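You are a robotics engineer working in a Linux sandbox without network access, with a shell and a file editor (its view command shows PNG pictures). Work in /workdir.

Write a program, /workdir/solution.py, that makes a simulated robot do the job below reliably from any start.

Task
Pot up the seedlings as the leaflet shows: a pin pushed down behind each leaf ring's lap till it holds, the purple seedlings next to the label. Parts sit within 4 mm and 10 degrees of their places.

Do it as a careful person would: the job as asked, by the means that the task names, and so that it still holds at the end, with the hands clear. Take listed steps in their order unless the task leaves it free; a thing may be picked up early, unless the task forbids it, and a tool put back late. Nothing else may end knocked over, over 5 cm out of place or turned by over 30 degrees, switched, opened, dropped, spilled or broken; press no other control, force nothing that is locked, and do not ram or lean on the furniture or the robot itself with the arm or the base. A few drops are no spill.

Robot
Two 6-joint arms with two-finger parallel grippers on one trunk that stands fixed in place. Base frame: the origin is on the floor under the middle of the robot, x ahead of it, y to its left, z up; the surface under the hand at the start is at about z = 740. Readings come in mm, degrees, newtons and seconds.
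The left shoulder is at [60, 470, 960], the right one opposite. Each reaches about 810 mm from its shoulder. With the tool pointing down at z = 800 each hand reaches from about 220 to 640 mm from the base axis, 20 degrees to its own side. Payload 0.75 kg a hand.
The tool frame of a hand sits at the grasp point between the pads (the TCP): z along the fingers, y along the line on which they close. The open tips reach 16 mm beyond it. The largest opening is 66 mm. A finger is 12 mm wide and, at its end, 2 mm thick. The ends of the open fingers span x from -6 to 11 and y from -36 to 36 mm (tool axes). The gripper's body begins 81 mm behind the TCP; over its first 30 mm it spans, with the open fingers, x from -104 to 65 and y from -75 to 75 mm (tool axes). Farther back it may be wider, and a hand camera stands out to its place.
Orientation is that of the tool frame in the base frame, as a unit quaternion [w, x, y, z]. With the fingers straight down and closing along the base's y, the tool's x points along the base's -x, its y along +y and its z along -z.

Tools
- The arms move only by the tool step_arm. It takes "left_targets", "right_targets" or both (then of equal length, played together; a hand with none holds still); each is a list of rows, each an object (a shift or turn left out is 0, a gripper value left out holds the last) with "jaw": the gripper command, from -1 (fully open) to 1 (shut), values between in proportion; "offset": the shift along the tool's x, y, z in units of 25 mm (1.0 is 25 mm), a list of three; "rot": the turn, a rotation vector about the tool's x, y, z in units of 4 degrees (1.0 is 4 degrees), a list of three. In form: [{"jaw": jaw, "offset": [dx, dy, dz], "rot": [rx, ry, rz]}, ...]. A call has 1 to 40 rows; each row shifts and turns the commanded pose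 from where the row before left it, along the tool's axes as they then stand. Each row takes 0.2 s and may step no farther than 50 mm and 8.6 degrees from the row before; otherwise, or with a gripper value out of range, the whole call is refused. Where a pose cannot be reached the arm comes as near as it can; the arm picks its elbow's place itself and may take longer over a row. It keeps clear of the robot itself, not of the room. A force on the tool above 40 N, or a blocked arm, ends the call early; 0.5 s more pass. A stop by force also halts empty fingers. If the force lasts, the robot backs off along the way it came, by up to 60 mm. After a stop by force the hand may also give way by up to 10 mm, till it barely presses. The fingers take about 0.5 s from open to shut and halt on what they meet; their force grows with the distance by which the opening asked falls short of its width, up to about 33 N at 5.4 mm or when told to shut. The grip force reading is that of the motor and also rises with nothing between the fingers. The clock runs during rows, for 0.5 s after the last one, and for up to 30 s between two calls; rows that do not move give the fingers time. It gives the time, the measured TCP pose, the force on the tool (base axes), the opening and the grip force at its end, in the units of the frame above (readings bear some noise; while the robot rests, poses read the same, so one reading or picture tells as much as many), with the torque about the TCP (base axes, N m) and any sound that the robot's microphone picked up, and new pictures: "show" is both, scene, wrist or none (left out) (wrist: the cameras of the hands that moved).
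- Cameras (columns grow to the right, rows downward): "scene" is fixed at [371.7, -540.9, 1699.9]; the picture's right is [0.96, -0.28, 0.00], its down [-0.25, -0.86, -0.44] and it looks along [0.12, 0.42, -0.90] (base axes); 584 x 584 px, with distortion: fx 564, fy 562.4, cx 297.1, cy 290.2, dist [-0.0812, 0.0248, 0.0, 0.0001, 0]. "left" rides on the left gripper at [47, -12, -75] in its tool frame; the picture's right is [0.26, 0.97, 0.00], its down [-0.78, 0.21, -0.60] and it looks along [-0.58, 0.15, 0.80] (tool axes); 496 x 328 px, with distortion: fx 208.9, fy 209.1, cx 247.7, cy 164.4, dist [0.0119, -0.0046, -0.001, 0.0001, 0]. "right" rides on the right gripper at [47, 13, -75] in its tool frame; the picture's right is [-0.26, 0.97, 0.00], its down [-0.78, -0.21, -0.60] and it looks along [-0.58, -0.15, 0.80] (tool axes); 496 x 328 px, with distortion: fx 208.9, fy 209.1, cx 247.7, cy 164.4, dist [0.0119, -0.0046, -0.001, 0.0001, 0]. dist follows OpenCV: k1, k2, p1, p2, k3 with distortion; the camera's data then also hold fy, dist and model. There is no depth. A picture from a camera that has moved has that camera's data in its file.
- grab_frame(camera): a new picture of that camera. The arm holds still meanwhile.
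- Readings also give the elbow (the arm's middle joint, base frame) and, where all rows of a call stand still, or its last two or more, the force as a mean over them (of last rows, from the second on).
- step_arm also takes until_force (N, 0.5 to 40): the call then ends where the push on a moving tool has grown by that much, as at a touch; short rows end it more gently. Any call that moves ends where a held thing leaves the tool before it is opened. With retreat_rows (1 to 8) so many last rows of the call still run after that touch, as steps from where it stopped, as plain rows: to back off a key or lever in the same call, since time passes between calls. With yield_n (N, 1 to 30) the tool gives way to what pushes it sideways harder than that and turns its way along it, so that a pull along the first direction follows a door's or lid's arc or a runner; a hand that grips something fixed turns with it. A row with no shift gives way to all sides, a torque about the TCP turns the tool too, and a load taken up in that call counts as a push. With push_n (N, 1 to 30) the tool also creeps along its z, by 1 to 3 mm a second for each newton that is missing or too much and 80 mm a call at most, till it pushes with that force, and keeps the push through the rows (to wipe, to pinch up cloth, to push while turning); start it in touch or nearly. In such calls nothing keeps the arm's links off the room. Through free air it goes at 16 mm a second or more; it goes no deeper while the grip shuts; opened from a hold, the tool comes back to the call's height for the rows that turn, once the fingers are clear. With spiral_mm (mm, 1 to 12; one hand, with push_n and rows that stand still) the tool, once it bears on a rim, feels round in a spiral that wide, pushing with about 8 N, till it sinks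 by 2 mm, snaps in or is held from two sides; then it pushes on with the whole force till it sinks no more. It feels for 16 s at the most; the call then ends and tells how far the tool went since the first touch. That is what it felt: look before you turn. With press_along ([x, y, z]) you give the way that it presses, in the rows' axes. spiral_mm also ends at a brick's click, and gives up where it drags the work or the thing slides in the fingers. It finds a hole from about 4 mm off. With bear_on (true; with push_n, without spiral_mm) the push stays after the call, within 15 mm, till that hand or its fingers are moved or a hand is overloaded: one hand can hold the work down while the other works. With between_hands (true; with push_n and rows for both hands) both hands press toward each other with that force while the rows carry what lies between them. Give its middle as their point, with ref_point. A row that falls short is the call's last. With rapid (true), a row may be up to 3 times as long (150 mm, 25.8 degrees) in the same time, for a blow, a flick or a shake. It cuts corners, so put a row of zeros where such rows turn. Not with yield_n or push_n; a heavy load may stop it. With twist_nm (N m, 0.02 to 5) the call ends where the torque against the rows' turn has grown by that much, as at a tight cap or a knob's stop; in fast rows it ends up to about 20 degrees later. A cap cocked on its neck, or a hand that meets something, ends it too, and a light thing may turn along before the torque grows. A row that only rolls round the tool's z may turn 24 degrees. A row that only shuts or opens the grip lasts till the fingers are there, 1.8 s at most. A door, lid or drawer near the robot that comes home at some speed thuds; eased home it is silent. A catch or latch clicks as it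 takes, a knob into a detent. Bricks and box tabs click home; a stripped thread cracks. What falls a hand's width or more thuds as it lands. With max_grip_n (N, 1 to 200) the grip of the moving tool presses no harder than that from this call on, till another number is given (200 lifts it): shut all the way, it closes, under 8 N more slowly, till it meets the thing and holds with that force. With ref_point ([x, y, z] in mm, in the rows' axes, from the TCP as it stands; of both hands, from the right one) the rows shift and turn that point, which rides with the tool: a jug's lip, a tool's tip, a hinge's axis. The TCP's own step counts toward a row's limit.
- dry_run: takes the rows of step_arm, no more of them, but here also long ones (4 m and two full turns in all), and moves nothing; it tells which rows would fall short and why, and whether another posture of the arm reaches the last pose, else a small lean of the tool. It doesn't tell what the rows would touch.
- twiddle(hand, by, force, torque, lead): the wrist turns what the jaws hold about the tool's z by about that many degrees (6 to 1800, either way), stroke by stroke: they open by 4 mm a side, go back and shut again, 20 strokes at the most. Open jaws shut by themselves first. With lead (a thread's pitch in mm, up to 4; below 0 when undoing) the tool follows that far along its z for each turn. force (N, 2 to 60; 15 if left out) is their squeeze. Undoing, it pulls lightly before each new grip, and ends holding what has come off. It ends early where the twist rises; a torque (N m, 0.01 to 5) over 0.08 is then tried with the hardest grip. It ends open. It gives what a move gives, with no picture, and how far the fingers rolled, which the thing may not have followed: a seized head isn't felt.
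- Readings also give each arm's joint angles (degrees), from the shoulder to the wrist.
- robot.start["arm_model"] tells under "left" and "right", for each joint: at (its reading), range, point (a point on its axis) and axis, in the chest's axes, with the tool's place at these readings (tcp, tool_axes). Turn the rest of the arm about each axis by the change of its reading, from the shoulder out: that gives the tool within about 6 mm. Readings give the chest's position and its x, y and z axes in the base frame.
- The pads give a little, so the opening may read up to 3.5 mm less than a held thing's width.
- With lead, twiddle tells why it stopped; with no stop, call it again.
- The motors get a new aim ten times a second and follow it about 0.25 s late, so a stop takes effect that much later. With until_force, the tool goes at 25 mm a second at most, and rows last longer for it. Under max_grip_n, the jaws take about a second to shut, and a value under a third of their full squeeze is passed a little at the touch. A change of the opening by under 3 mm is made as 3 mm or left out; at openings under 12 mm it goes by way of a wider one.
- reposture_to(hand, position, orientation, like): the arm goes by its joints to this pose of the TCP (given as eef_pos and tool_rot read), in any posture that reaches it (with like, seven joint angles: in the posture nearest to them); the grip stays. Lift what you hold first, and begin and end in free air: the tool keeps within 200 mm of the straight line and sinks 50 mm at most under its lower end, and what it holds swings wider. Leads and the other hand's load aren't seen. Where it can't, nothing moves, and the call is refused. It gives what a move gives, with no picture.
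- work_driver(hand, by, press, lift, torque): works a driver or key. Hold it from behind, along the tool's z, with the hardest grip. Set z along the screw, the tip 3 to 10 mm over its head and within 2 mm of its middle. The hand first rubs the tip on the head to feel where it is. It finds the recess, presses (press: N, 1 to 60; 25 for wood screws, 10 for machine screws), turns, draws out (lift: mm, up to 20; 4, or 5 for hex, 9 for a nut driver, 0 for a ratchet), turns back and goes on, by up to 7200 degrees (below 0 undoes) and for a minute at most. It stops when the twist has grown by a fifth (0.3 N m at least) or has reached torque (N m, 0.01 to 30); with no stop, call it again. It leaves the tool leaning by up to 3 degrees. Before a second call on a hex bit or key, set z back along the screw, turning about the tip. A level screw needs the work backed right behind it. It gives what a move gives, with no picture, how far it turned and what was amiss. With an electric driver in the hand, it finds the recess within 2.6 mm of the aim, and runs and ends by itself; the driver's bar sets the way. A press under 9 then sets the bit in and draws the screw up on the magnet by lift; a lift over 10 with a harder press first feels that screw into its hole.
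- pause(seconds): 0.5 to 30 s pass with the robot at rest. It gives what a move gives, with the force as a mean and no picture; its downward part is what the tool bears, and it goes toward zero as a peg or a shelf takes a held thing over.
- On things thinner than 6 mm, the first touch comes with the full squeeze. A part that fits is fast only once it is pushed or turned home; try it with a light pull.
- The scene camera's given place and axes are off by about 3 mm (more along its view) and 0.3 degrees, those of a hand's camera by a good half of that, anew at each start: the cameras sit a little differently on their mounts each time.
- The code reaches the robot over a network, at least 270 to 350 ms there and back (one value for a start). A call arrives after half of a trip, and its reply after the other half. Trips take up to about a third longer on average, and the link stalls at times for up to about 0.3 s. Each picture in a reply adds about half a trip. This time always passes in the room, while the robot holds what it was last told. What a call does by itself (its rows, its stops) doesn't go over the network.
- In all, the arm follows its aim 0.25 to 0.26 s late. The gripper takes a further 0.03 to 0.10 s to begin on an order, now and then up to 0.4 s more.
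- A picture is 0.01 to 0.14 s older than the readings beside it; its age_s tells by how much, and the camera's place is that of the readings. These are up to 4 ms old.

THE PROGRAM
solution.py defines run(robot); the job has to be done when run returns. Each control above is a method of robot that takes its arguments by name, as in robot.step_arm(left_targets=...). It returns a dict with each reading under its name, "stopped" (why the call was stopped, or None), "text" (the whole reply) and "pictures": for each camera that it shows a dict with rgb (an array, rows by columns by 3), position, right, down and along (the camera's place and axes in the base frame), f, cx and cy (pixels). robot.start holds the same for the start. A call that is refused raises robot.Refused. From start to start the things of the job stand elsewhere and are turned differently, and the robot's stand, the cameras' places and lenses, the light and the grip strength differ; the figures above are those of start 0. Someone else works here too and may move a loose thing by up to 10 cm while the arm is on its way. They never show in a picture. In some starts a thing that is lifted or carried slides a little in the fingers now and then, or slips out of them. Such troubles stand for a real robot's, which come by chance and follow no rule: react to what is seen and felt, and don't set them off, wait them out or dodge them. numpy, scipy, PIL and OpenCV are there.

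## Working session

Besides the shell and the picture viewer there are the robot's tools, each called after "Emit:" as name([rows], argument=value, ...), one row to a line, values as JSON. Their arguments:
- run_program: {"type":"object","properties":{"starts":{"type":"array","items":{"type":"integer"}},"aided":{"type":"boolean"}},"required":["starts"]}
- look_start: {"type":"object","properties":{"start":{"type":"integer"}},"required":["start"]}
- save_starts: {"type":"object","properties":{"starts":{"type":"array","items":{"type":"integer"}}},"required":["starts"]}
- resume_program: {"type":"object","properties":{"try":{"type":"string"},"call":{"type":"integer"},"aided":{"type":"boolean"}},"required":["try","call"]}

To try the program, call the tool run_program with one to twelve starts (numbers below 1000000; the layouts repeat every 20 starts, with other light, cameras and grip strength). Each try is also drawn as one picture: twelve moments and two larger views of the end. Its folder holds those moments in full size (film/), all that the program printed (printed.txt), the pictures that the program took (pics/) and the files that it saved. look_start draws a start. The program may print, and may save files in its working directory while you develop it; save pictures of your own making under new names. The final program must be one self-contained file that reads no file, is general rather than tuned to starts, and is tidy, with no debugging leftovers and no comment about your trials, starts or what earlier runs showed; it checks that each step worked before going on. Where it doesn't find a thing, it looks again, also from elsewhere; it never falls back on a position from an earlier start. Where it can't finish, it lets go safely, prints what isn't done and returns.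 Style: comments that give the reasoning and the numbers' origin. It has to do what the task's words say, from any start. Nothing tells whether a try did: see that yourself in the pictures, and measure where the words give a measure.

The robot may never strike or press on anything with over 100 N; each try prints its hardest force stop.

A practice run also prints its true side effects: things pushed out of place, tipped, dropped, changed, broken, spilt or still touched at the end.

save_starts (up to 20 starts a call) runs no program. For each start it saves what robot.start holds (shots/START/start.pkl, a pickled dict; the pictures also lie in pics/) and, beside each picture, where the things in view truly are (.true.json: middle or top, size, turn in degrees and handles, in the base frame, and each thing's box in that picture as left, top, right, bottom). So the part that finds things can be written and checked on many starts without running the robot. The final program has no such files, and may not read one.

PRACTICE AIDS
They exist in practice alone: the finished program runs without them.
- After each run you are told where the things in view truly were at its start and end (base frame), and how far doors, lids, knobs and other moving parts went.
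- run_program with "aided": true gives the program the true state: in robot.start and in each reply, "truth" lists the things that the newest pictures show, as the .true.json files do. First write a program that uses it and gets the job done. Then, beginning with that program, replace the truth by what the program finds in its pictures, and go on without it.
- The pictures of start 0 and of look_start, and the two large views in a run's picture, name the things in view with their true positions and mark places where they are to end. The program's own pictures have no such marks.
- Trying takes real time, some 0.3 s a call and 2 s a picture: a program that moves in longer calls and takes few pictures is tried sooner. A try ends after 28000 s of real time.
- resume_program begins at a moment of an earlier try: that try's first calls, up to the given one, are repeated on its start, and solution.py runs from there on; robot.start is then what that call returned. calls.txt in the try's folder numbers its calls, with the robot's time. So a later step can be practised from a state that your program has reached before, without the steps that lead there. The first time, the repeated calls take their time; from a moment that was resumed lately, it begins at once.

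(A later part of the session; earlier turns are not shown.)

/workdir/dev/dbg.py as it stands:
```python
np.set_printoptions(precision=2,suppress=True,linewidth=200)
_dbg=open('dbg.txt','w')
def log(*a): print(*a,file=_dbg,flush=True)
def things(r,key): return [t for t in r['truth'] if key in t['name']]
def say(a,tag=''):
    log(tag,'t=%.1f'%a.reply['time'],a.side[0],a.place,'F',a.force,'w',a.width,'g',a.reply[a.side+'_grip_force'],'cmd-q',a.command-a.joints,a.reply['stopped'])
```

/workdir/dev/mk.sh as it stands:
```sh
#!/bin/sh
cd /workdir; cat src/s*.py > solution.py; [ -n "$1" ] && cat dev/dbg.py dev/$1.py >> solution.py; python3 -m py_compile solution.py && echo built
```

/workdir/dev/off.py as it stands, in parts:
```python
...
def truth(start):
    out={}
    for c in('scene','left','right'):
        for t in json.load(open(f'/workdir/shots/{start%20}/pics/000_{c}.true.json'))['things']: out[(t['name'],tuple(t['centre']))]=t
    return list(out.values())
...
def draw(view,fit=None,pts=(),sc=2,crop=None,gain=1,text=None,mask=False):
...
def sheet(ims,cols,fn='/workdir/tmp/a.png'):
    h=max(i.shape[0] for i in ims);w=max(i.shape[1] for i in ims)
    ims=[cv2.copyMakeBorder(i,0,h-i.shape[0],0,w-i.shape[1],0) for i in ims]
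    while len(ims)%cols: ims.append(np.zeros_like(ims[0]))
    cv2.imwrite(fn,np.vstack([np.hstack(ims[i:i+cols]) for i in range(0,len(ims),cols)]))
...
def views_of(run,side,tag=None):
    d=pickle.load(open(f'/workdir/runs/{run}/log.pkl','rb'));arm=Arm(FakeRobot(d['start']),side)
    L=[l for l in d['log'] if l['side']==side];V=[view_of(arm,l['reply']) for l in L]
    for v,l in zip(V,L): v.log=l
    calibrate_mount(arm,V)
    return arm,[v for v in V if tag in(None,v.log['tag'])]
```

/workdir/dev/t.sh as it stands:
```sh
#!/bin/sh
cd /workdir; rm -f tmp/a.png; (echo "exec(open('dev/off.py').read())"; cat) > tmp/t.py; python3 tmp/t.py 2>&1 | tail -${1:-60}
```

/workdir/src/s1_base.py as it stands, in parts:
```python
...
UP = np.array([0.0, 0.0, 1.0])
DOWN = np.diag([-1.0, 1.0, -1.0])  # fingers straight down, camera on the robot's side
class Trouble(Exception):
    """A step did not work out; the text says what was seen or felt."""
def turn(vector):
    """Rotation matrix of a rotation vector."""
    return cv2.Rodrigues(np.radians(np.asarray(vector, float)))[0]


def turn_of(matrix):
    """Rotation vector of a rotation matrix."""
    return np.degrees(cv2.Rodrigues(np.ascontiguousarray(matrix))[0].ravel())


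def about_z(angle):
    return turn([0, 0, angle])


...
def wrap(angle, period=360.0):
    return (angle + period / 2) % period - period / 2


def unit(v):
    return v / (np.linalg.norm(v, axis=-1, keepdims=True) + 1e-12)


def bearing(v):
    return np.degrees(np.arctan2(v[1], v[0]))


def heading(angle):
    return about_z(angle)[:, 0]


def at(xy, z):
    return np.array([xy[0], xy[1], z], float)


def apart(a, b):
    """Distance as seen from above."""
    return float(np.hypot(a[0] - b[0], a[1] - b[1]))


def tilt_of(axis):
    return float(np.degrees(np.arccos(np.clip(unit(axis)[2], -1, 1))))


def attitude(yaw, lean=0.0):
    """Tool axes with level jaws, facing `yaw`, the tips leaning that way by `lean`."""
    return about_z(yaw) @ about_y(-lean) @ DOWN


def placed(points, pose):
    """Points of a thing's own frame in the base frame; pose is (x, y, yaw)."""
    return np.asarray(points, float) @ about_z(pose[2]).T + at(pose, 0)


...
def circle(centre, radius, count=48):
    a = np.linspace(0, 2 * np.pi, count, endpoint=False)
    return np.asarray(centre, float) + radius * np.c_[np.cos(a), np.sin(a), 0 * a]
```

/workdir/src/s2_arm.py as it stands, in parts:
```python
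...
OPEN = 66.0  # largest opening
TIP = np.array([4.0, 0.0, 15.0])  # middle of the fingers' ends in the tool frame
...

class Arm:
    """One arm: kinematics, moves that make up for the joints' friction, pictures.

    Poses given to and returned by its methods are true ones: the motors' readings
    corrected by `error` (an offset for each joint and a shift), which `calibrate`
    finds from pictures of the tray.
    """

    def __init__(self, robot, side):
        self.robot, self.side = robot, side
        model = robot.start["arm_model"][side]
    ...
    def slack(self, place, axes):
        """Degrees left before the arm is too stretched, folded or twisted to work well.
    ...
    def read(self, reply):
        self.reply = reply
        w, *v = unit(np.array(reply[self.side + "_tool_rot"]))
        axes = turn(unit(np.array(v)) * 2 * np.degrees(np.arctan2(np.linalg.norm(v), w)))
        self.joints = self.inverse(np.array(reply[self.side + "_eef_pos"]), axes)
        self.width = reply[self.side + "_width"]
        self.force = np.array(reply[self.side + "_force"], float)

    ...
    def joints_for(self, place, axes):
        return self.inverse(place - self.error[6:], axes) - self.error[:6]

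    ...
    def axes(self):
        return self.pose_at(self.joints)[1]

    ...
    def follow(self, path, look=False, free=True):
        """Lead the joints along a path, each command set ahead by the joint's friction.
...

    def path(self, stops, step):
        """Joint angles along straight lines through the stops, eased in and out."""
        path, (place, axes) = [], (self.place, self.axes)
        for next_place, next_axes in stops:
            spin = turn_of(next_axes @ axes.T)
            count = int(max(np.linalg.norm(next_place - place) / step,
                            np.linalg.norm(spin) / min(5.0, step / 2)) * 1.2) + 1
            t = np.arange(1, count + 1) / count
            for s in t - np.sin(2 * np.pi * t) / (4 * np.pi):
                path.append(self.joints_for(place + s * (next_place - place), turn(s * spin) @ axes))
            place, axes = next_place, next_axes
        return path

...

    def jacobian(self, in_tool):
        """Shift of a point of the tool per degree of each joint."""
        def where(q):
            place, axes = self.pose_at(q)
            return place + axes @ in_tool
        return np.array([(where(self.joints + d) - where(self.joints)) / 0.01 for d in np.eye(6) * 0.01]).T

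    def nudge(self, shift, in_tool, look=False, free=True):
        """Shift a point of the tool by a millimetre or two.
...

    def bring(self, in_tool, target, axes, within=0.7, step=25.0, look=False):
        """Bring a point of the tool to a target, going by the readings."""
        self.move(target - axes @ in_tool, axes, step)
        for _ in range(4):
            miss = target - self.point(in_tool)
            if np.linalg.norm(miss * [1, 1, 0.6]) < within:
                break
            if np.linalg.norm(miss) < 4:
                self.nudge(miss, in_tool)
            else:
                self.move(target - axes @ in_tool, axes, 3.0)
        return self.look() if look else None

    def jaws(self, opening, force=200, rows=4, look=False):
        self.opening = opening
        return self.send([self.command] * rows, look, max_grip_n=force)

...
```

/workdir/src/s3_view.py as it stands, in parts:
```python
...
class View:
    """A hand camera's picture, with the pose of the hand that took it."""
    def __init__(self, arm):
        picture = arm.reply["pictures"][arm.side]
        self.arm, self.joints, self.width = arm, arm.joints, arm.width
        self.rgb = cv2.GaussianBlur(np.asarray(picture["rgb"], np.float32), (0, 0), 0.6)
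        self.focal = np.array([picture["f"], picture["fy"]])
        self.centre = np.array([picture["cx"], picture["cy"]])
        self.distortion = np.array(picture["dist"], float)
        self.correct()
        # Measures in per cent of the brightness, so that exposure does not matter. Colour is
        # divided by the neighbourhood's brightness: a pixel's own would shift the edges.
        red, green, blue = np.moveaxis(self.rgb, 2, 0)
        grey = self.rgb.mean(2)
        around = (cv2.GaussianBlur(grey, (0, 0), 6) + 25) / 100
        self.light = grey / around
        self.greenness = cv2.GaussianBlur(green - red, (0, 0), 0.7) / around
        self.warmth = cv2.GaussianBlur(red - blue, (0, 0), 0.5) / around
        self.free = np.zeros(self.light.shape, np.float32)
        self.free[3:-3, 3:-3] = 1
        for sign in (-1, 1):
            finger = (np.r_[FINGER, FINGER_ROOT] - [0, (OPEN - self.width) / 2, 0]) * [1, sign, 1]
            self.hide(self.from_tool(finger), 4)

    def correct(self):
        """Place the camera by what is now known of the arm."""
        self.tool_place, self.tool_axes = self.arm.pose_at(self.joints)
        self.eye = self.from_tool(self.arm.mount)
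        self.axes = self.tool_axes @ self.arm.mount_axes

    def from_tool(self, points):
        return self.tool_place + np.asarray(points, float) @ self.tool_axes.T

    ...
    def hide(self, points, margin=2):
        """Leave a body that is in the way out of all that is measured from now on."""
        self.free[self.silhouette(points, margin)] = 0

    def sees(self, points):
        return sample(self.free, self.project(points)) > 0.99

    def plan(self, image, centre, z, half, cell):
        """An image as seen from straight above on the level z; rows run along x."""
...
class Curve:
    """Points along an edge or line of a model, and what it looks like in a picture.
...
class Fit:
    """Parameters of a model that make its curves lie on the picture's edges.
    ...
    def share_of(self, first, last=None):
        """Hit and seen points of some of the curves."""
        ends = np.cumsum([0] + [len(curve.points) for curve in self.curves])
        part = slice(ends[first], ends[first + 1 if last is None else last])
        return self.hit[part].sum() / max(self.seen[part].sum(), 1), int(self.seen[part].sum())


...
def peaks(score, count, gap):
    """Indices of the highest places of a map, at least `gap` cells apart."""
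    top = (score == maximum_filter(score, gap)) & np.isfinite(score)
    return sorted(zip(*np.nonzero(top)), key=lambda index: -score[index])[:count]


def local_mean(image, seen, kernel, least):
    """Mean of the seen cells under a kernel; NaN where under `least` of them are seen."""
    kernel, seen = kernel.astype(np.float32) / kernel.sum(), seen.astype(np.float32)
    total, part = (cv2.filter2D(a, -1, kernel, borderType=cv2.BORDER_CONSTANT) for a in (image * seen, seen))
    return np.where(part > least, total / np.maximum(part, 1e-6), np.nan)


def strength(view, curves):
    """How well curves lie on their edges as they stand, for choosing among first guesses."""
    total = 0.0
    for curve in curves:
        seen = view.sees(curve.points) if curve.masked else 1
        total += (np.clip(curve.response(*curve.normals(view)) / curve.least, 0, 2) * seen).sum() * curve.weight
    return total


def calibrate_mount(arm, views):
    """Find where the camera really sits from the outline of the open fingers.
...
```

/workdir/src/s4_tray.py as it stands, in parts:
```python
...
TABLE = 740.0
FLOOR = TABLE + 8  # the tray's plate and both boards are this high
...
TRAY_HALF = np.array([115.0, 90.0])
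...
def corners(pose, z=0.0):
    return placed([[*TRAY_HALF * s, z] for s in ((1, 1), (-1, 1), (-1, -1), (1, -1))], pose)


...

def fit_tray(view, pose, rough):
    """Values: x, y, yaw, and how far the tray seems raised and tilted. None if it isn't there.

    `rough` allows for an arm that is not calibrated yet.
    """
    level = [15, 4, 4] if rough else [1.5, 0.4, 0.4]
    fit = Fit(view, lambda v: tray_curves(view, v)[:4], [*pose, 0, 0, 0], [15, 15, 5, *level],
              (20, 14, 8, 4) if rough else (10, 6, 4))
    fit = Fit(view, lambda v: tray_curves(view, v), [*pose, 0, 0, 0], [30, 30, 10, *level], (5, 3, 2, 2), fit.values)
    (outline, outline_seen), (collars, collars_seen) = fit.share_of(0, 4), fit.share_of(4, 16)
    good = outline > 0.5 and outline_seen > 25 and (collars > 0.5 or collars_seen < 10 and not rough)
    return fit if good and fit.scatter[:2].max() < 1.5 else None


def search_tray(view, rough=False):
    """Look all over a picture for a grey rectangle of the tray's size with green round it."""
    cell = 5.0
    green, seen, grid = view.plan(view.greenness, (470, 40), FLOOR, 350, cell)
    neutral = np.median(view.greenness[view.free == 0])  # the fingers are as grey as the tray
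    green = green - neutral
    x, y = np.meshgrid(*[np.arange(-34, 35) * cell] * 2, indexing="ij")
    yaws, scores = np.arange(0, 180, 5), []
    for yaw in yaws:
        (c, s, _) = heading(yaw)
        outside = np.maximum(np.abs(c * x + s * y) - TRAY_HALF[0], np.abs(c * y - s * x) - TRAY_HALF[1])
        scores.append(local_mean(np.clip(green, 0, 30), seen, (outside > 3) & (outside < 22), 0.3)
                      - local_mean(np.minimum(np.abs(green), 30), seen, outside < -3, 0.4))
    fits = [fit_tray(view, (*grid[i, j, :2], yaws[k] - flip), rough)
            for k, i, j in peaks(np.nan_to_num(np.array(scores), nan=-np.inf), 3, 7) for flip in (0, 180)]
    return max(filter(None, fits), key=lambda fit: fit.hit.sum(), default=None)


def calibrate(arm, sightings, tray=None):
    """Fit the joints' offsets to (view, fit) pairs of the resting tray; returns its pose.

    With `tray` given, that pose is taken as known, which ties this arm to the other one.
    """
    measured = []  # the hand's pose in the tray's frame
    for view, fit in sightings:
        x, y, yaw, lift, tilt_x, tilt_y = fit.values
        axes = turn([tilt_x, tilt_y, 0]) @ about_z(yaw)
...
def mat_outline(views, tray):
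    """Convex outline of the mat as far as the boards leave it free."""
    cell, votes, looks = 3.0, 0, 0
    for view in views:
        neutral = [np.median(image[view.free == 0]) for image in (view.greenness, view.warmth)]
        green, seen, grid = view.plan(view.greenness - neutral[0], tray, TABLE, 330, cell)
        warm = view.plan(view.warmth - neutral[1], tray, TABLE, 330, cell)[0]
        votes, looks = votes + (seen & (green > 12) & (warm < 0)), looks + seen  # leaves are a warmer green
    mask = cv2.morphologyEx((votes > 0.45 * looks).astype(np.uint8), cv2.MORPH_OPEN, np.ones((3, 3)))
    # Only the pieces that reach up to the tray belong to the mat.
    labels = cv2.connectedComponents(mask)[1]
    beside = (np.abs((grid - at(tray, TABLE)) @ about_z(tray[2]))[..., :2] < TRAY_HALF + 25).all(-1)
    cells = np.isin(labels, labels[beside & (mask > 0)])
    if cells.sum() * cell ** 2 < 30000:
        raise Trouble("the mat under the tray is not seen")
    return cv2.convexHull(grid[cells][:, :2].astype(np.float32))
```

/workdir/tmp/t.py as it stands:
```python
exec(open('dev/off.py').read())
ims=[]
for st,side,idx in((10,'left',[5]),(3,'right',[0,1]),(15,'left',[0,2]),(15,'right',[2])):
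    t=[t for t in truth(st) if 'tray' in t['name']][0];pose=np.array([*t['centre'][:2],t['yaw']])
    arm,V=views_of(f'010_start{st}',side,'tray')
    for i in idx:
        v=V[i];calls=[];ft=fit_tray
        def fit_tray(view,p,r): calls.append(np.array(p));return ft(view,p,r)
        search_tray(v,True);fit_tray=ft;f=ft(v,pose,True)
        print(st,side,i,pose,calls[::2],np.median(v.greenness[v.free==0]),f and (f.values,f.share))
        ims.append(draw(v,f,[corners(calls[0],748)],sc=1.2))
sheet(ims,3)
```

View /workdir/tmp/a.png

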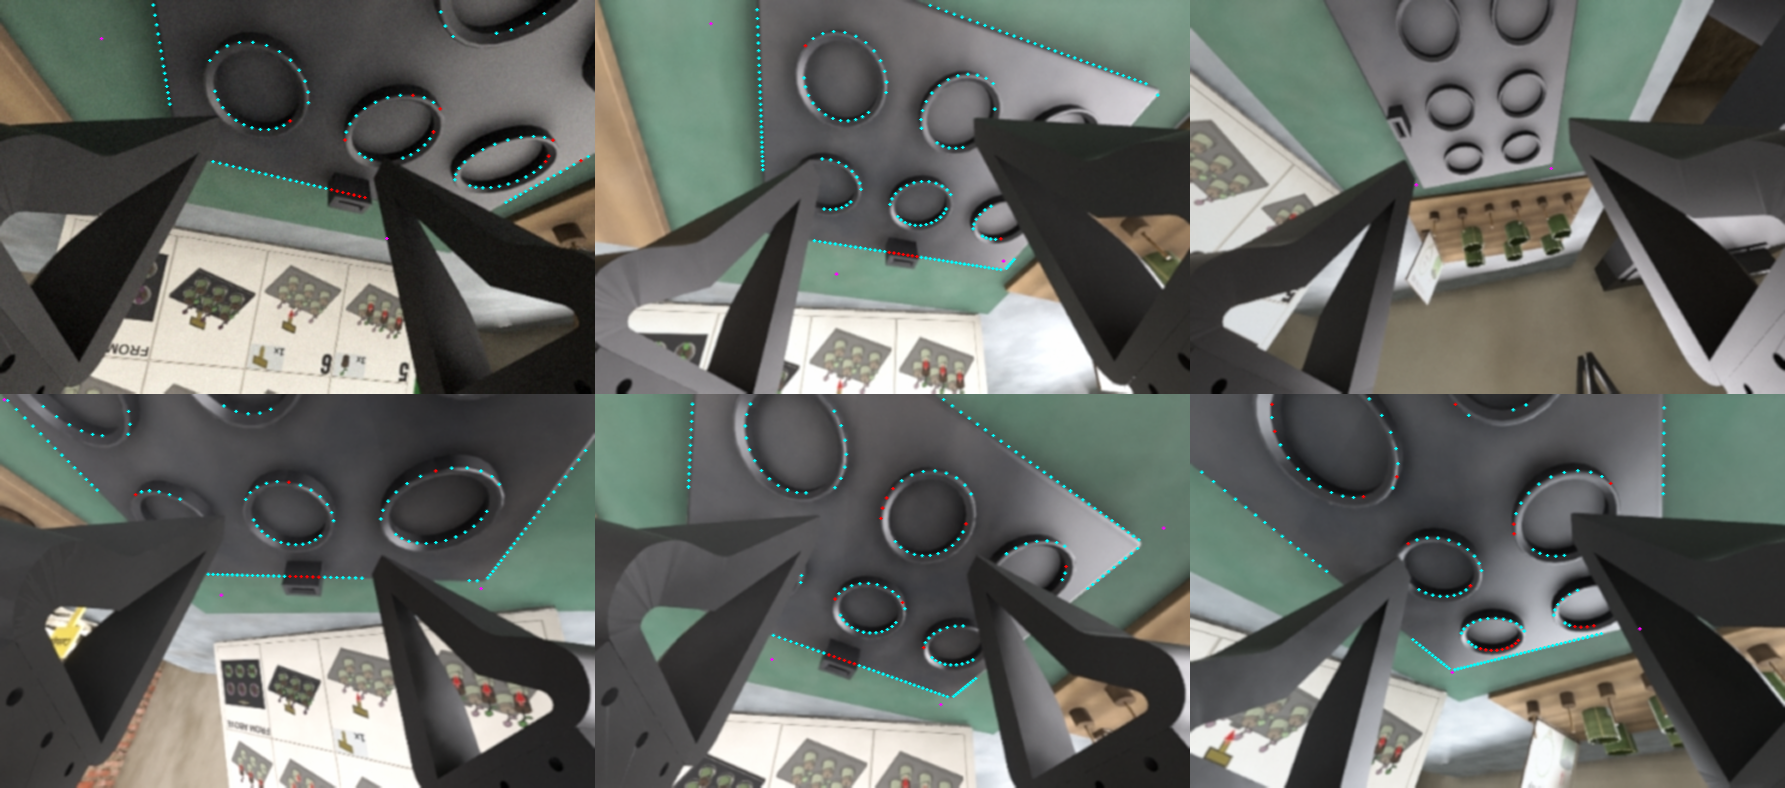

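```bash
cd /workdir && python3 - <<'E'
s=open('src/s4_tray.py').read()
s=s.replace('''def fit_tray(view, pose, rough):
''','''def fit_tray(view, pose, rough=False, lift=0.0):
''').replace('''              (20, 14, 8, 4) if rough else (10, 6, 4))''','''              (20, 14, 8, 4) if rough else (10, 6, 4), np.array([*pose, lift, 0, 0]))''')
old=s[s.index("def search_tray"):s.index("def calibrate(")]
new='''def search_tray(view, rough=False):
    """Look all over a picture for a grey rectangle of the tray's size with green round it."""
    cell, yaws, fits = 5.0, np.arange(0, 180, 5), []
    x, y = np.meshgrid(*[np.arange(-34, 35) * cell] * 2, indexing="ij")
    for lift in (0, -25, 25) if rough else (0,):  # a camera that is tilted sees it too large or small
        green, seen, grid = view.plan(view.greenness - view.grey(view.greenness), (470, 40), FLOOR + lift, 350, cell)
        scores = []
        for c, s, _ in map(heading, yaws):
            outside = np.maximum(np.abs(c * x + s * y) - TRAY_HALF[0], np.abs(c * y - s * x) - TRAY_HALF[1])
            scores.append(local_mean(np.clip(green, 0, 30), seen, (outside > 3) & (outside < 22), 0.3)
                          - local_mean(np.minimum(np.abs(green), 30), seen, outside < -3, 0.4))
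        fits += [fit_tray(view, (*grid[i, j, :2], yaws[k] - flip), rough, lift)
                 for k, i, j in peaks(np.array(scores), 3, 7) for flip in (0, 180)]
    return max(filter(None, fits), key=lambda fit: fit.hit.sum(), default=None)


'''
s=s.replace(old,new)
old=s[s.index("        neutral = [np.median"):s.index("        votes, looks = votes")]
s=s.replace(old,'''        green, seen, grid = view.plan(view.greenness - view.grey(view.greenness), tray, TABLE, 330, cell)
        warm = view.plan(view.warmth - view.grey(view.warmth), tray, TABLE, 330, cell)[0]
''')
open('src/s4_tray.py','w').write(s)
s=open('src/s3_view.py').read()
s=s.replace('''    top = (score == maximum_filter(score, gap)) & np.isfinite(score)''','''    score = np.nan_to_num(score, nan=-1e9)
    top = (score == maximum_filter(score, gap)) & (score > -1e9)''')
s=s.replace('''            self.hide(self.from_tool(finger), 4)
''','''            self.hide(self.from_tool(finger), 4)
        self.fingers = self.free == 0
''')
s=s.replace('''    def sees(self, points):''','''    def grey(self, image):
        """What a colour measure reads on grey in this light: the fingers are grey."""
        return float(np.median(image[self.fingers]))

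    def sees(self, points):''')
open('src/s3_view.py','w').write(s)
E
cat > src/s5_ring.py <<'E'
# ---------------------------------------------------------------------------
# Leaf rings. A ring's frame lies in the middle of its rim, the lap toward -y.
# ---------------------------------------------------------------------------
RING_RADIUS, RING_HEIGHT = 19.0, 34.0
RIM = FLOOR + RING_HEIGHT
POCKET = np.array([0.0, -21.2, 0.0])  # middle of the gap behind the lap
RIM_LINE = circle((0, 0, 0), 18.4, 60)  # the pale cut edge of the leaf
LAP_ANGLES = np.linspace(-17, 17, 13)
LAP_LINE = np.array([(18.9 + 5.3 * np.cos(np.radians(90 * a / 24)) ** 2) * heading(a - 90) for a in LAP_ANGLES])


class Body:
    """Where a thing is: the origin and axes of its own frame, in the base frame."""

    def __init__(self, place, axes):
        self.place, self.axes = np.asarray(place, float), axes

    def point(self, points):
        return self.place + np.asarray(points, float) @ self.axes.T

    def moved(self, values):
        """Shifted by three values and turned about its origin by three more."""
        return Body(self.place + values[:3], turn([values[3], values[4], 0]) @ about_z(values[5]) @ self.axes)

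    @property
    def yaw(self):
        return bearing(self.axes[:, 0])

    @property
    def tilt(self):
        return tilt_of(self.axes[:, 2])


def fit_ring(view, guess, spread, reaches=(8, 5, 3), lap_known=False):
    """Fit the rim, then find the lap on it. Returns the ring's Body, or None.

    The Body's `lap` tells whether the lap was seen; if not, its yaw is the guess's.
    """
    def rim(values):
        return [Curve(guess.moved(values).point(RIM_LINE), view.light, "line", 5)]

    def lap(values):
        return [Curve(guess.moved(values).point(LAP_LINE), view.light, "line", 4)]

    fit = Fit(view, rim, np.zeros(6), [*spread[:5], 0.01], reaches)
    if fit.share < 0.7 or fit.seen.sum() < 18:
        return None
    yaws = np.arange(-24, 25, 2) if lap_known else np.arange(-180, 180, 3)
    start = max((np.r_[fit.values[:5], yaw] for yaw in yaws), key=lambda v: strength(view, lap(v), 4))
    both = Fit(view, lambda v: rim(v) + lap(v), np.r_[np.zeros(5), start[5]], [*spread[:5], 10], (2, 1.5), start)
    share, seen = both.share_of(1)
    lap_seen = share > 0.75 and seen >= 8
    ring = guess.moved((both if lap_seen else fit).values)
    ring.lap, ring.fit = lap_seen, both if lap_seen else fit
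    return ring


def search_rings(view, centre, half):
    """Upright rings round a place: a pale circle of the right size with darker green in it."""
    ridge = view.light - cv2.GaussianBlur(view.light, (0, 0), 1.6)
    ridge, seen, grid = view.plan(np.clip(ridge, 0, 8), centre, RIM, half, 1.0)
    leaf = view.plan(view.leaf(), centre, RIM, half, 1.0)[0]
    radius = np.hypot(*np.meshgrid(*[np.arange(-22, 23)] * 2))
    score = local_mean(ridge, seen, np.abs(radius - 18.4) < 1.3, 0.6) * local_mean(leaf, seen, radius < 21, 0.5)
    rings = []
    for i, j in peaks(score, 9, 25):
        ring = score[i, j] > 0.25 and fit_ring(view, Body(grid[i, j], np.eye(3)), [3, 3, 3, 1, 1], (4, 3, 2))
        if ring and all(apart(ring.place, other.place) > 25 for other in rings):
            rings.append(ring)
    return rings


E
python3 - <<'E'
s=open('/workdir/src/s3_view.py').read()
s=s.replace('def strength(view, curves):','def strength(view, curves, most=2):').replace('/ curve.least, 0, 2)','/ curve.least, 0, most)')
s=s.replace('''    def sees(self, points):''','''    def leaf(self):
        """1 where the picture has the warm green of leaves; the mat's green is bluish."""
        red, green, blue = np.moveaxis(self.balanced(), 2, 0)
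        return ((green > 1.04 * red) & (green > 1.2 * blue) & (red > blue)).astype(np.float32)

    def balanced(self):
        """The picture without the camera's colour cast."""
        cast = np.array([np.median(self.rgb[..., c][self.fingers] / self.rgb[self.fingers].mean(1).clip(1))
                         for c in range(3)])
        return self.rgb / cast

    def sees(self, points):''')
open('/workdir/src/s3_view.py','w').write(s)
open('/workdir/dev/off.py','a').write('''
def calibrated(st,side):
    t=[t for t in truth(st) if 'tray' in t['name']][0];pose=np.array([*t['centre'][:2],t['yaw']])
    arm,V=views_of(f'010_start{st}',side);S=[(v,fit_tray(v,pose,True)) for v in V if v.log['tag']=='tray']
    calibrate(arm,[s for s in S if s[1]][:7],pose);[v.correct() for v in V];return arm,V
''')
E
dev/t.sh <<'E'
ims=[]
for st in(10,3,15,12):
    arm,V=calibrated(st,'left');T=[t for t in truth(st) if 'ring' in t['name']]
    for i,v in enumerate([v for v in V if v.log['tag']=='board']):
        R=search_rings(v,(430,380),200);E=[]
        for r in R:
            t=min(T,key=lambda t:apart(t['centre'],r.place));c=placed([0,2.5,17],(*t['centre'][:2],t['yaw']))+[0,0,765]
            E.append(np.r_[r.place-c,wrap(r.yaw-t['yaw']) if r.lap else np.nan])
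        vis=sum(v.sees(RIM_LINE+at(t['centre'],RIM)).mean()>.8 for t in T)
        if E: print(st,i,len(R),'of',vis,'mean',np.mean(E,0)[:3],'sd',np.std(E,0)[:3],'yaw',np.array(E)[:,3].round())
        else: print(st,i,0,'of',vis)
        if i in(0,2,7) and st in(3,12): ims.append(draw(v,[r.fit for r in R],sc=1.25))
sheet(ims,3)
E
```

```text
10 0 6 of 4 mean [-5.35 -1.7  -0.9 ] sd [1.21 0.66 1.12] yaw [nan -1. -1. -0. -0. nan]
10 1 5 of 4 mean [-4.83 -1.93 -1.93] sd [1.08 0.49 1.3 ] yaw [ 1. -1. -0. -0.  0.]
10 2 4 of 4 mean [-4.37 -1.52 -2.89] sd [0.24 0.37 0.43] yaw [ 0. -1. -0. -0.]
10 3 4 of 3 mean [-4.97 -0.71 -2.86] sd [0.48 0.75 0.83] yaw [ 1.  0.  0. nan]
10 4 4 of 2 mean [-4.72 -1.73 -2.58] sd [0.64 0.65 0.75] yaw [nan -0. -0.  1.]
10 5 2 of 2 mean [-4.49 -2.04 -2.67] sd [1.12 0.15 0.87] yaw [-2.  0.]
10 6 2 of 0 mean [-5.09 -2.29 -2.08] sd [0.83 0.66 0.61] yaw [nan nan]
10 7 4 of 3 mean [-4.77 -1.43 -3.02] sd [0.5  0.41 0.5 ] yaw [-1. -1. -0. -0.]
3 0 6 of 4 mean [-1.76  0.43 -0.76] sd [1.3  0.87 1.24] yaw [-2. nan -1.  1.  0.  0.]
3 1 5 of 4 mean [-1.67 -1.05 -1.11] sd [1.12 1.08 1.31] yaw [-1.  1. -1.  0.  0.]
3 2 5 of 2 mean [-0.55 -1.   -2.57] sd [0.81 1.1  1.25] yaw [-0.  0.  0.  0. nan]
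3 3 4 of 3 mean [ 0.99  0.38 -2.31] sd [0.51 0.85 0.84] yaw [ 0.  1. -1.  0.]
3 4 4 of 2 mean [ 0.56 -1.15 -3.18] sd [0.34 0.39 0.51] yaw [1. 0. 1. 0.]
3 5 4 of 2 mean [-2.05 -1.44 -1.62] sd [1.58 1.3  1.33] yaw [nan -1.  0. nan]
3 6 1 of 1 mean [ 0.38 -0.01 -4.5 ] sd [0. 0. 0.] yaw [nan]
3 7 4 of 2 mean [-0.47 -0.25 -2.71] sd [0.65 0.86 0.57] yaw [ 1. -0. -1.  1.]
15 0 6 of 6 mean [-2.15 -0.82 -0.18] sd [0.88 0.72 1.55] yaw [nan  1. -1. -1. -1.  0.]
15 1 5 of 4 mean [-1.76 -0.54 -0.86] sd [1.   0.46 1.48] yaw [nan -0.  0.  0.  0.]
15 2 4 of 4 mean [-1.75 -0.19 -2.03] sd [0.14 0.42 0.67] yaw [ 0. -1. -0.  0.]
15 3 3 of 2 mean [-1.8   0.42 -2.14] sd [0.2  0.61 0.84] yaw [1. 1. 0.]
15 4 4 of 3 mean [-1.52 -0.69 -1.89] sd [0.28 0.52 1.41] yaw [-1.  0. -1.  0.]
15 5 2 of 2 mean [-1.4  -1.07 -1.49] sd [1.08 0.85 1.27] yaw [-1. -0.]
15 6 1 of 0 mean [-0.92  0.63 -3.37] sd [0. 0. 0.] yaw [nan]
15 7 3 of 3 mean [-2.21 -0.24 -1.77] sd [0.32 0.6  0.72] yaw [nan -1. -0.]
12 0 5 of 6 mean [-2.55 -0.61 -1.19] sd [1.09 0.95 1.38] yaw [-2. -1. -0. -1. -0.]
12 1 5 of 3 mean [-2.46 -1.72 -1.73] sd [1.45 1.12 1.41] yaw [-1. -1. -0.  0. nan]
12 2 4 of 4 mean [-0.7  -1.23 -3.94] sd [0.67 0.48 0.97] yaw [ 0.  0. -0.  0.]
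12 3 3 of 3 mean [ 0.03 -0.44 -3.19] sd [0.26 0.74 0.48] yaw [0. 0. 0.]
12 4 3 of 2 mean [-0.09 -1.12 -3.92] sd [0.23 0.33 0.33] yaw [ 0. -0.  1.]
12 5 2 of 1 mean [-2.68 -0.63 -2.56] sd [2.1  0.55 1.61] yaw [-0. -1.]
12 6 1 of 1 mean [ 0.25  0.04 -5.16] sd [0. 0. 0.] yaw [nan]
12 7 3 of 2 mean [-2.28 -1.33 -2.68] sd [2.16 1.29 1.34] yaw [nan -1. -0.]
```

View /workdir/tmp/a.png

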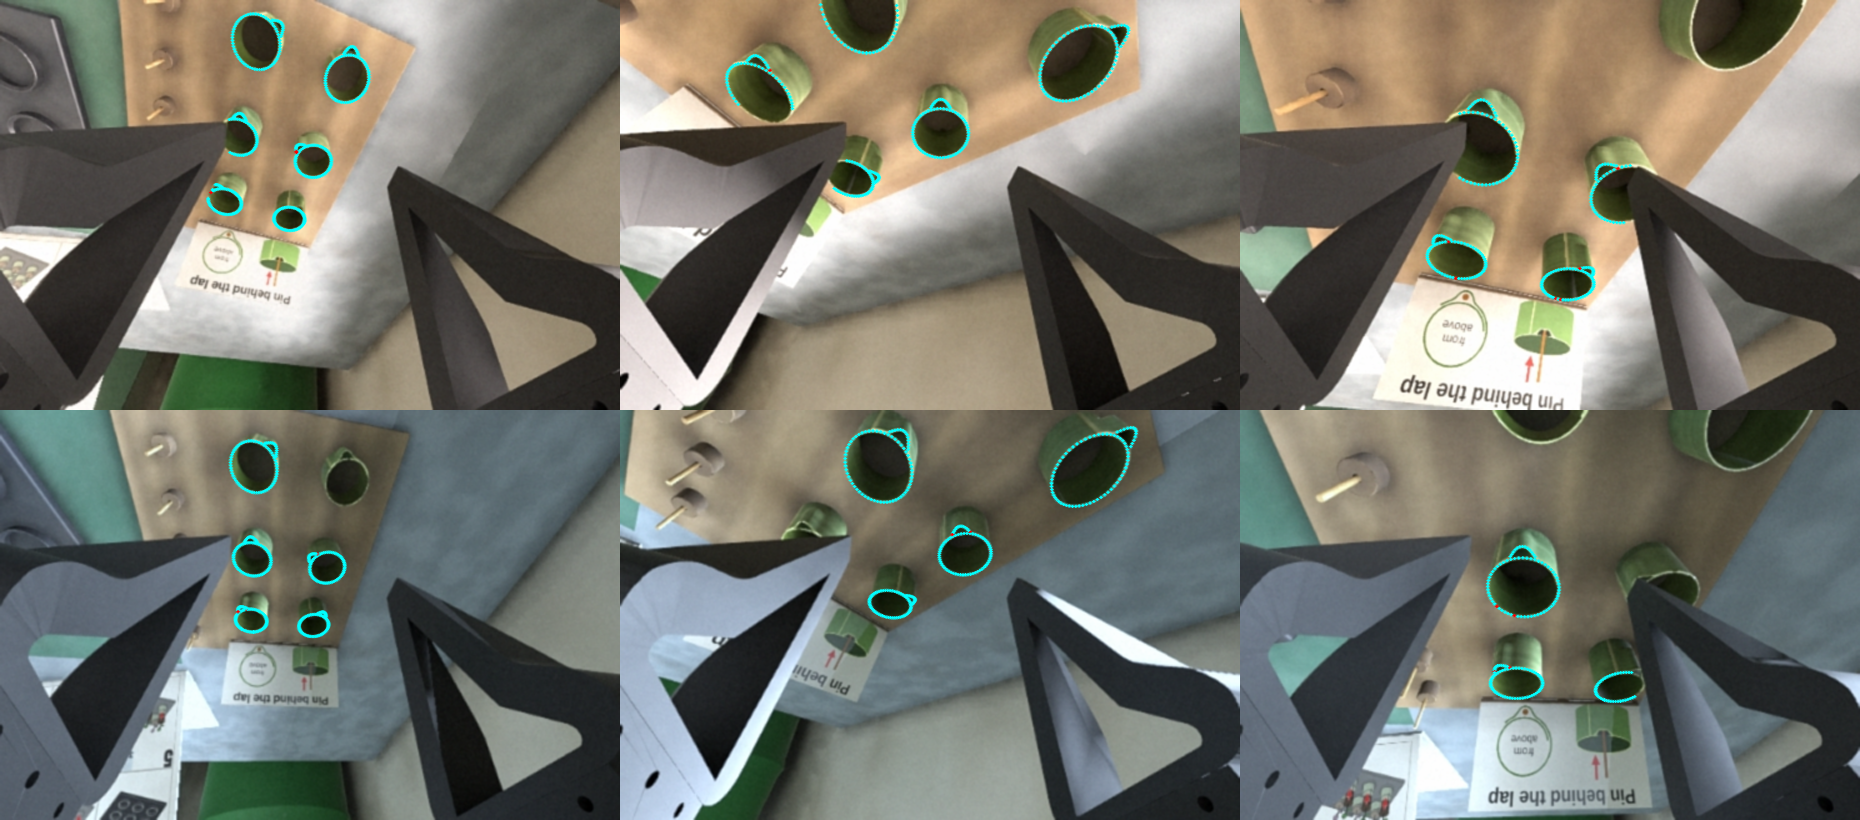

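```bash
cd /workdir && python3 - <<'E'
s=open('src/s2_arm.py').read()
old=s[s.index("    def path(self"):s.index("    def jacobian(")]
new='''    def straight(self, start, end, step):
        """Joint angles along a straight line between two poses, at about `step` mm a row."""
        spin = turn_of(end[1] @ start[1].T)
        rows = max(np.linalg.norm(end[0] - start[0]) / step, np.linalg.norm(spin) / min(5.0, step / 2))
        return [self.joints_for(start[0] + s * (end[0] - start[0]), turn(s * spin) @ start[1]) for s in eased(rows)]

    def move(self, place, axes=None, step=15.0, look=False, free=True):
        end = place, self.axes if axes is None else axes
        return self.follow(self.straight((self.place, self.axes), end, step), look, free)

    def within_reach(self, place, axes):
        """The place, drawn toward the shoulder as far as the arm needs it."""
        back = unit(at(self.shoulder - place, 0))
        return next((place + d * back for d in range(0, 300, 4) if self.joints_for(place + d * back, axes)[2] > 20), place)

    def travel(self, place, axes, height, look=False):
        """Up to `height`, across and down again.

        Across it goes joint by joint, which never winds the wrist past its stop and bows
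        upward, not downward.
        """
        stops = [(self.place, self.axes)]
        for p, a in stops[0], (place, axes):
            stops.append((self.within_reach(at(p, max(height, p[2])), a), a))
        first, last = (self.joints_for(*stop) for stop in stops[1:])
        rows = max(np.linalg.norm(stops[2][0] - stops[1][0]) / 30, np.abs(last - first).max() / 6)
        return self.follow(self.straight(*stops[:2], 20) + [first + s * (last - first) for s in eased(rows)]
                           + self.straight(stops[2], (place, axes), 15), look)

    def lean_for(self, points, facing):
        """The least lean with which the tool reaches points near the table, facing that way."""
        offset = (np.asarray(points) - self.shoulder)[..., :2]
        along = offset @ heading(facing)[:2]
        room = along ** 2 - (offset ** 2).sum(-1) + EASY_REACH ** 2
        needed = np.where(room > 0, along - np.sqrt(np.abs(room)), np.inf)
        return np.degrees(np.arcsin(np.clip(needed / self.hand, 0, 1)))

    def facing(self, point):
        return bearing(point - self.shoulder)

'''
s=s.replace(old,new)
s=s.replace('''

class Arm:''','''EASY_REACH = 580.0  # of the wrist from the shoulder, with the elbow still bent by 30 degrees


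def eased(rows):
    """Shares of a way for each row, slower at both ends."""
    t = np.linspace(0, 1, int(1.2 * rows) + 2)[1:]
    return t - np.sin(2 * np.pi * t) / (4 * np.pi)


class Arm:''')
old=s[s.index("    def bring("):s.index("    def jaws(")]
new='''    def trim(self, in_tool, target, within=0.7):
        """Take out what friction has left of a move, going by the readings."""
        for _ in range(4):
            miss = target - self.point(in_tool)
            if np.linalg.norm(miss * [1, 1, 0.5]) < within:
                break
            if np.linalg.norm(miss) < 4:
                self.nudge(miss, in_tool)
            else:
                self.move(self.place + miss, step=3.0)

    def bring(self, in_tool, target, axes, within=0.7, step=10.0):
        """Bring a point of the tool to a target."""
        self.move(target - axes @ in_tool, axes, step)
        self.trim(in_tool, target, within)

'''
s=s.replace(old,new)
open('src/s2_arm.py','w').write(s)
E
cat > src/s8_job.py <<'E'
# ---------------------------------------------------------------------------
# The job
# ---------------------------------------------------------------------------
CLEAR = 870.0  # from this height of the TCP the empty fingers clear leaves, label and card
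WORK_YAW = -180.0  # the tray's label side toward the right arm, its front toward the left
PINCH = np.array([3.0, 0.0, 8.0])  # middle of the pads' lower part, in the tool frame


def view_pose(arm, target, facing, lean, height):
    """A hand pose whose camera sees the target above the fingers, where nothing hides it."""
    axes = attitude(facing, lean)
    eye_height = height + (axes @ arm.mount)[2]
    eye = at(target - heading(facing) * (eye_height - target[2]) * np.tan(np.radians(lean + 16)), eye_height)
    return arm.within_reach(eye - axes @ arm.mount, axes), axes


def look_at(arm, target, twist=0.0, lean=5.0, height=900.0, clear=CLEAR):
    """Take a picture of a place; `twist` turns the hand away from the arm's own direction."""
    target = np.asarray(target, float)
    return arm.travel(*view_pose(arm, target, arm.facing(target) + twist, lean, height), clear, look=True)


def park(arm):
    arm.travel(arm.shoulder + [250, 0, 10], DOWN, 930)


def inside(outline, points):
    """How far points lie inside an outline; negative outside."""
    return np.array([cv2.pointPolygonTest(outline, (float(p[0]), float(p[1])), True) for p in points])


class Job:
    def __init__(self, robot):
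        self.left, self.right = Arm(robot, "left"), Arm(robot, "right")
        self.tray = self.mat = None

    # -- getting one's bearings --

    def find_tray(self, arm, rough=False):
        """Look for the tray from high up, from one place after another."""
        middle = np.array([470.0, 40.0, FLOOR]) if self.tray is None else at(self.tray, FLOOR)
        for shift, twist in ((0, 0), (0, 0), ), :
            pass
E
cat > src/s8_job.py <<'E'
# ---------------------------------------------------------------------------
# The job
# ---------------------------------------------------------------------------
CLEAR = 870.0  # from this height of the TCP the empty fingers clear leaves, label and card
WORK_YAW = -180.0  # the tray's label side toward the right arm, its front toward the left
PINCH = np.array([3.0, 0.0, 8.0])  # middle of the pads' lower part, in the tool frame


def view_pose(arm, target, facing, lean, height):
    """A hand pose whose camera sees the target above the fingers, where nothing hides it."""
    axes = attitude(facing, lean)
    eye_height = height + (axes @ arm.mount)[2]
    eye = at(target - heading(facing) * (eye_height - target[2]) * np.tan(np.radians(lean + 16)), eye_height)
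    return arm.within_reach(eye - axes @ arm.mount, axes), axes


def look_at(arm, target, twist=0.0, lean=5.0, height=900.0, clear=CLEAR):
    """Take a picture of a place; `twist` turns the hand away from the arm's own direction."""
    target = np.asarray(target, float)
    return arm.travel(*view_pose(arm, target, arm.facing(target) + twist, lean, height), clear, look=True)


def park(arm):
    arm.travel(arm.shoulder + [250, 0, 10], DOWN, 930)


def inside(outline, points):
    """How far points lie inside an outline; negative outside."""
    return np.array([cv2.pointPolygonTest(outline, (float(p[0]), float(p[1])), True) for p in points])


class Job:
    def __init__(self, robot):
        self.left, self.right = Arm(robot, "left"), Arm(robot, "right")
        self.tray = self.mat = None

    # -- getting one's bearings --

    def find_tray(self, arm, rough=False):
        """Look for the tray from high up, from one place after another."""
        middle = np.array([470.0, 40.0, FLOOR]) if self.tray is None else at(self.tray, FLOOR)
        for dx, dy, twist in (0, 0, 0), (0, 0, 40), (-70, 70, -40), (-70, -70, 0), (60, 70, 20), (60, -70, -20):
            view = look_at(arm, middle + [dx, dy, 0], twist, 12, 970)
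            fit = search_tray(view, rough)
            if fit:
                return view, fit
        raise Trouble("the tray is not seen")

    def get_bearings(self, arm):
        """Calibrate an arm and its camera on the tray. Returns the pictures taken."""
        side = np.sign(arm.shoulder[1])
        for _ in range(3):
            view, fit = self.find_tray(arm, rough=True)
            tray = fit.values[:3]
            # Each joint's offset shows only if the views differ in that joint.
            views = [view] + [look_at(arm, at(tray, FLOOR), side * twist, lean, height) for twist, lean, height in (
                (-55, 15, 900), (-20, 30, 880), (0, 0, 870), (35, 15, 870), (75, 25, 900), (60, 0, 930))]
            boards = [look_at(arm, at(tray + [-40, side * reach, 0], FLOOR), twist, 0, 960)
                      for reach, twist in ((200, 0), (330, 0))]
            calibrate_mount(arm, views + boards)
            for _ in range(2):  # the second round starts from better guesses
                sightings = []
                for view in views:
                    view.correct()
                    fit = fit_tray(view, tray, rough=True) or search_tray(view, rough=True)
                    if fit:
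                        fit.values[2] = tray[2] + wrap(fit.values[2] - tray[2])
                        sightings.append((view, fit))
                        tray, misses = calibrate(arm, sightings)
            if len(sightings) >= 5 and np.sort(misses)[-2] < 6:
                self.tray = tray
                for view in views + boards:
                    view.correct()
                return views + boards
        raise Trouble(f"the {arm.side} camera's pictures of the tray do not agree")

    def track_tray(self, view):
        """Update the tray's pose from a picture. Returns how far it has moved, or None."""
        fit = fit_tray(view, self.tray) or search_tray(view)
        if not fit:
            return None
        before, self.tray = self.tray, fit.values[:3]
        return float(np.linalg.norm(corners(self.tray) - corners(before), axis=1).max())

    def see_tray(self):
        if self.track_tray(look_at(self.left, at(self.tray, FLOOR), 0, 10, 900)) is None:
            self.tray = self.find_tray(self.left)[1].values[:3]

    # -- step 1: the tray --

    def work_place(self):
        """Where on the mat the left hand reaches all collars, and the right one the slot, most upright."""
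        x, y = np.meshgrid(np.arange(250, 650, 4.0), np.arange(-200, 350, 4.0))
        poses = [p for p in zip(x.ravel(), y.ravel(), itertools.repeat(WORK_YAW))
                 if inside(self.mat, [p])[0] > 90 and inside(self.mat, corners(p)).min() > 8]
        if not poses:
            raise Trouble("there is no room for the tray on the mat")

        def effort(pose):
            sockets = placed(SOCKETS, pose)
            far = max(apart(s, self.left.shoulder) for s in sockets)
            return max(far - EASY_REACH, 2.0 * (self.right.lean_for(placed(SLOT, pose), pose[2] + 270) - 18))
        return np.array(min(poses, key=effort))

    def drag_tray(self, goal):
        """Take the tray by a collar and slide it to a pose."""
        arm, start = self.left, self.tray
        change = np.r_[(goal - start)[:2], wrap(goal[2] - start[2])]

        def hand_path(socket, twist, lean, pose, rows):
            facing = arm.facing(placed(socket, start)) + twist - change[2] / 2 - start[2]
            for s in np.r_[0, eased(rows)]:
                now = pose + s * np.r_[(goal - pose)[:2], wrap(goal[2] - pose[2])]
                axes = attitude(facing + now[2], lean)
                yield at(placed(socket, now), FLOOR + 3.5) - axes @ TIP, axes

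        plans = [(socket, twist, lean) for lean in range(0, 40, 4) for twist in (0, -20, 20) for socket in SOCKETS[[4, 5, 1, 2, 3]]]
        plan = next((p for p in plans if min(arm.slack(*pose) for pose in hand_path(*p, start, 3)) > 1), None)
        if plan is None:
            raise Trouble("the tray is out of reach")
        place, axes = next(hand_path(*plan, start, 1))
        moved = self.track_tray(arm.travel(place + 55 * UP, axes, CLEAR, look=True))
        if moved is None or moved > 15:
            return
        rows = max(np.linalg.norm(change[:2]) / 10, abs(change[2]) / 3)
        path = list(hand_path(*plan, self.tray, rows))
        arm.bring(TIP, path[0][0] + path[0][1] @ TIP + 10 * UP, path[0][1], 1.5)
        arm.move(*path[0], step=4)
        arm.jaws(0, 200, 6)
        if abs(arm.width - 47.5) < 4:
            arm.follow([arm.joints_for(*pose) for pose in path[1:]], free=False)
            self.tray = goal
        arm.jaws(OPEN)

    def fetch_tray(self):
        """Bring the tray within reach: it is turned in the middle of the mat, clear of the boards."""
        goal = self.work_place()
        ys = np.arange(-200, 350, 4.0)
        middle = np.array([goal[0] + 25, ys[inside(self.mat, [(goal[0] + 70, y) for y in ys]).argmax()]])
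        for _ in range(10):
            twist = wrap(goal[2] - self.tray[2])
            if abs(twist) < 6 and apart(goal, self.tray) < 10:
                return
            if abs(twist) < 15:
                self.drag_tray(goal)
            elif apart(middle, self.tray) > 30:
                self.drag_tray(np.r_[middle, self.tray[2]])
            else:
                self.drag_tray(np.r_[middle, goal[2]])
            self.see_tray()
        raise Trouble("the tray does not follow the hand")


E
cat >> dev/dbg.py <<'E'
import pickle
LOG=[]
_vi=View.__init__
def _view_init(self,arm):
    _vi(self,arm);self.n=len(LOG)
    import inspect
    tag='/'.join(f.function for f in inspect.stack()[2:8] if f.function not in('send','follow','travel','move','look','run','<listcomp>','<module>','wrapper'))
    LOG.append(dict(side=arm.side,tag=tag,reply=arm.reply,error=arm.error.copy(),mount=arm.mount.copy()));log('  view',self.n,tag,'t=%.0f'%arm.reply['time'])
View.__init__=_view_init
def dump(robot): pickle.dump(dict(start=robot.start,log=LOG),open('log.pkl','wb'))
def trace(cls,name,show=lambda self,a,r:r):
    f=getattr(cls,name)
    def wrapper(self,*a,**k):
        try: r=f(self,*a,**k)
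        except Trouble as e: log(name,'TROUBLE',e);raise
        log(name,show(self,a,r));return r
    setattr(cls,name,wrapper)
E
cat > dev/e7.py <<'E'
trace(Job,'get_bearings',lambda s,a,r:(a[0].error,a[0].mount,s.tray))
trace(Job,'drag_tray',lambda s,a,r:(a[0],s.left.reply['time']))
trace(Job,'see_tray',lambda s,a,r:s.tray)
trace(Job,'track_tray',lambda s,a,r:(r,s.tray))
trace(Arm,'jaws',lambda s,a,r:(a,s.width,s.place,s.reply[s.side+'_grip_force']))
def run(robot):
    j=Job(robot)
    try:
        park(j.right)
        V=j.get_bearings(j.left)
        j.mat=mat_outline(V,j.tray);log(cv2.minAreaRect(j.mat),j.work_place())
        j.fetch_tray()
    finally: dump(robot)
E
dev/mk.sh e7
```

```text
built
```

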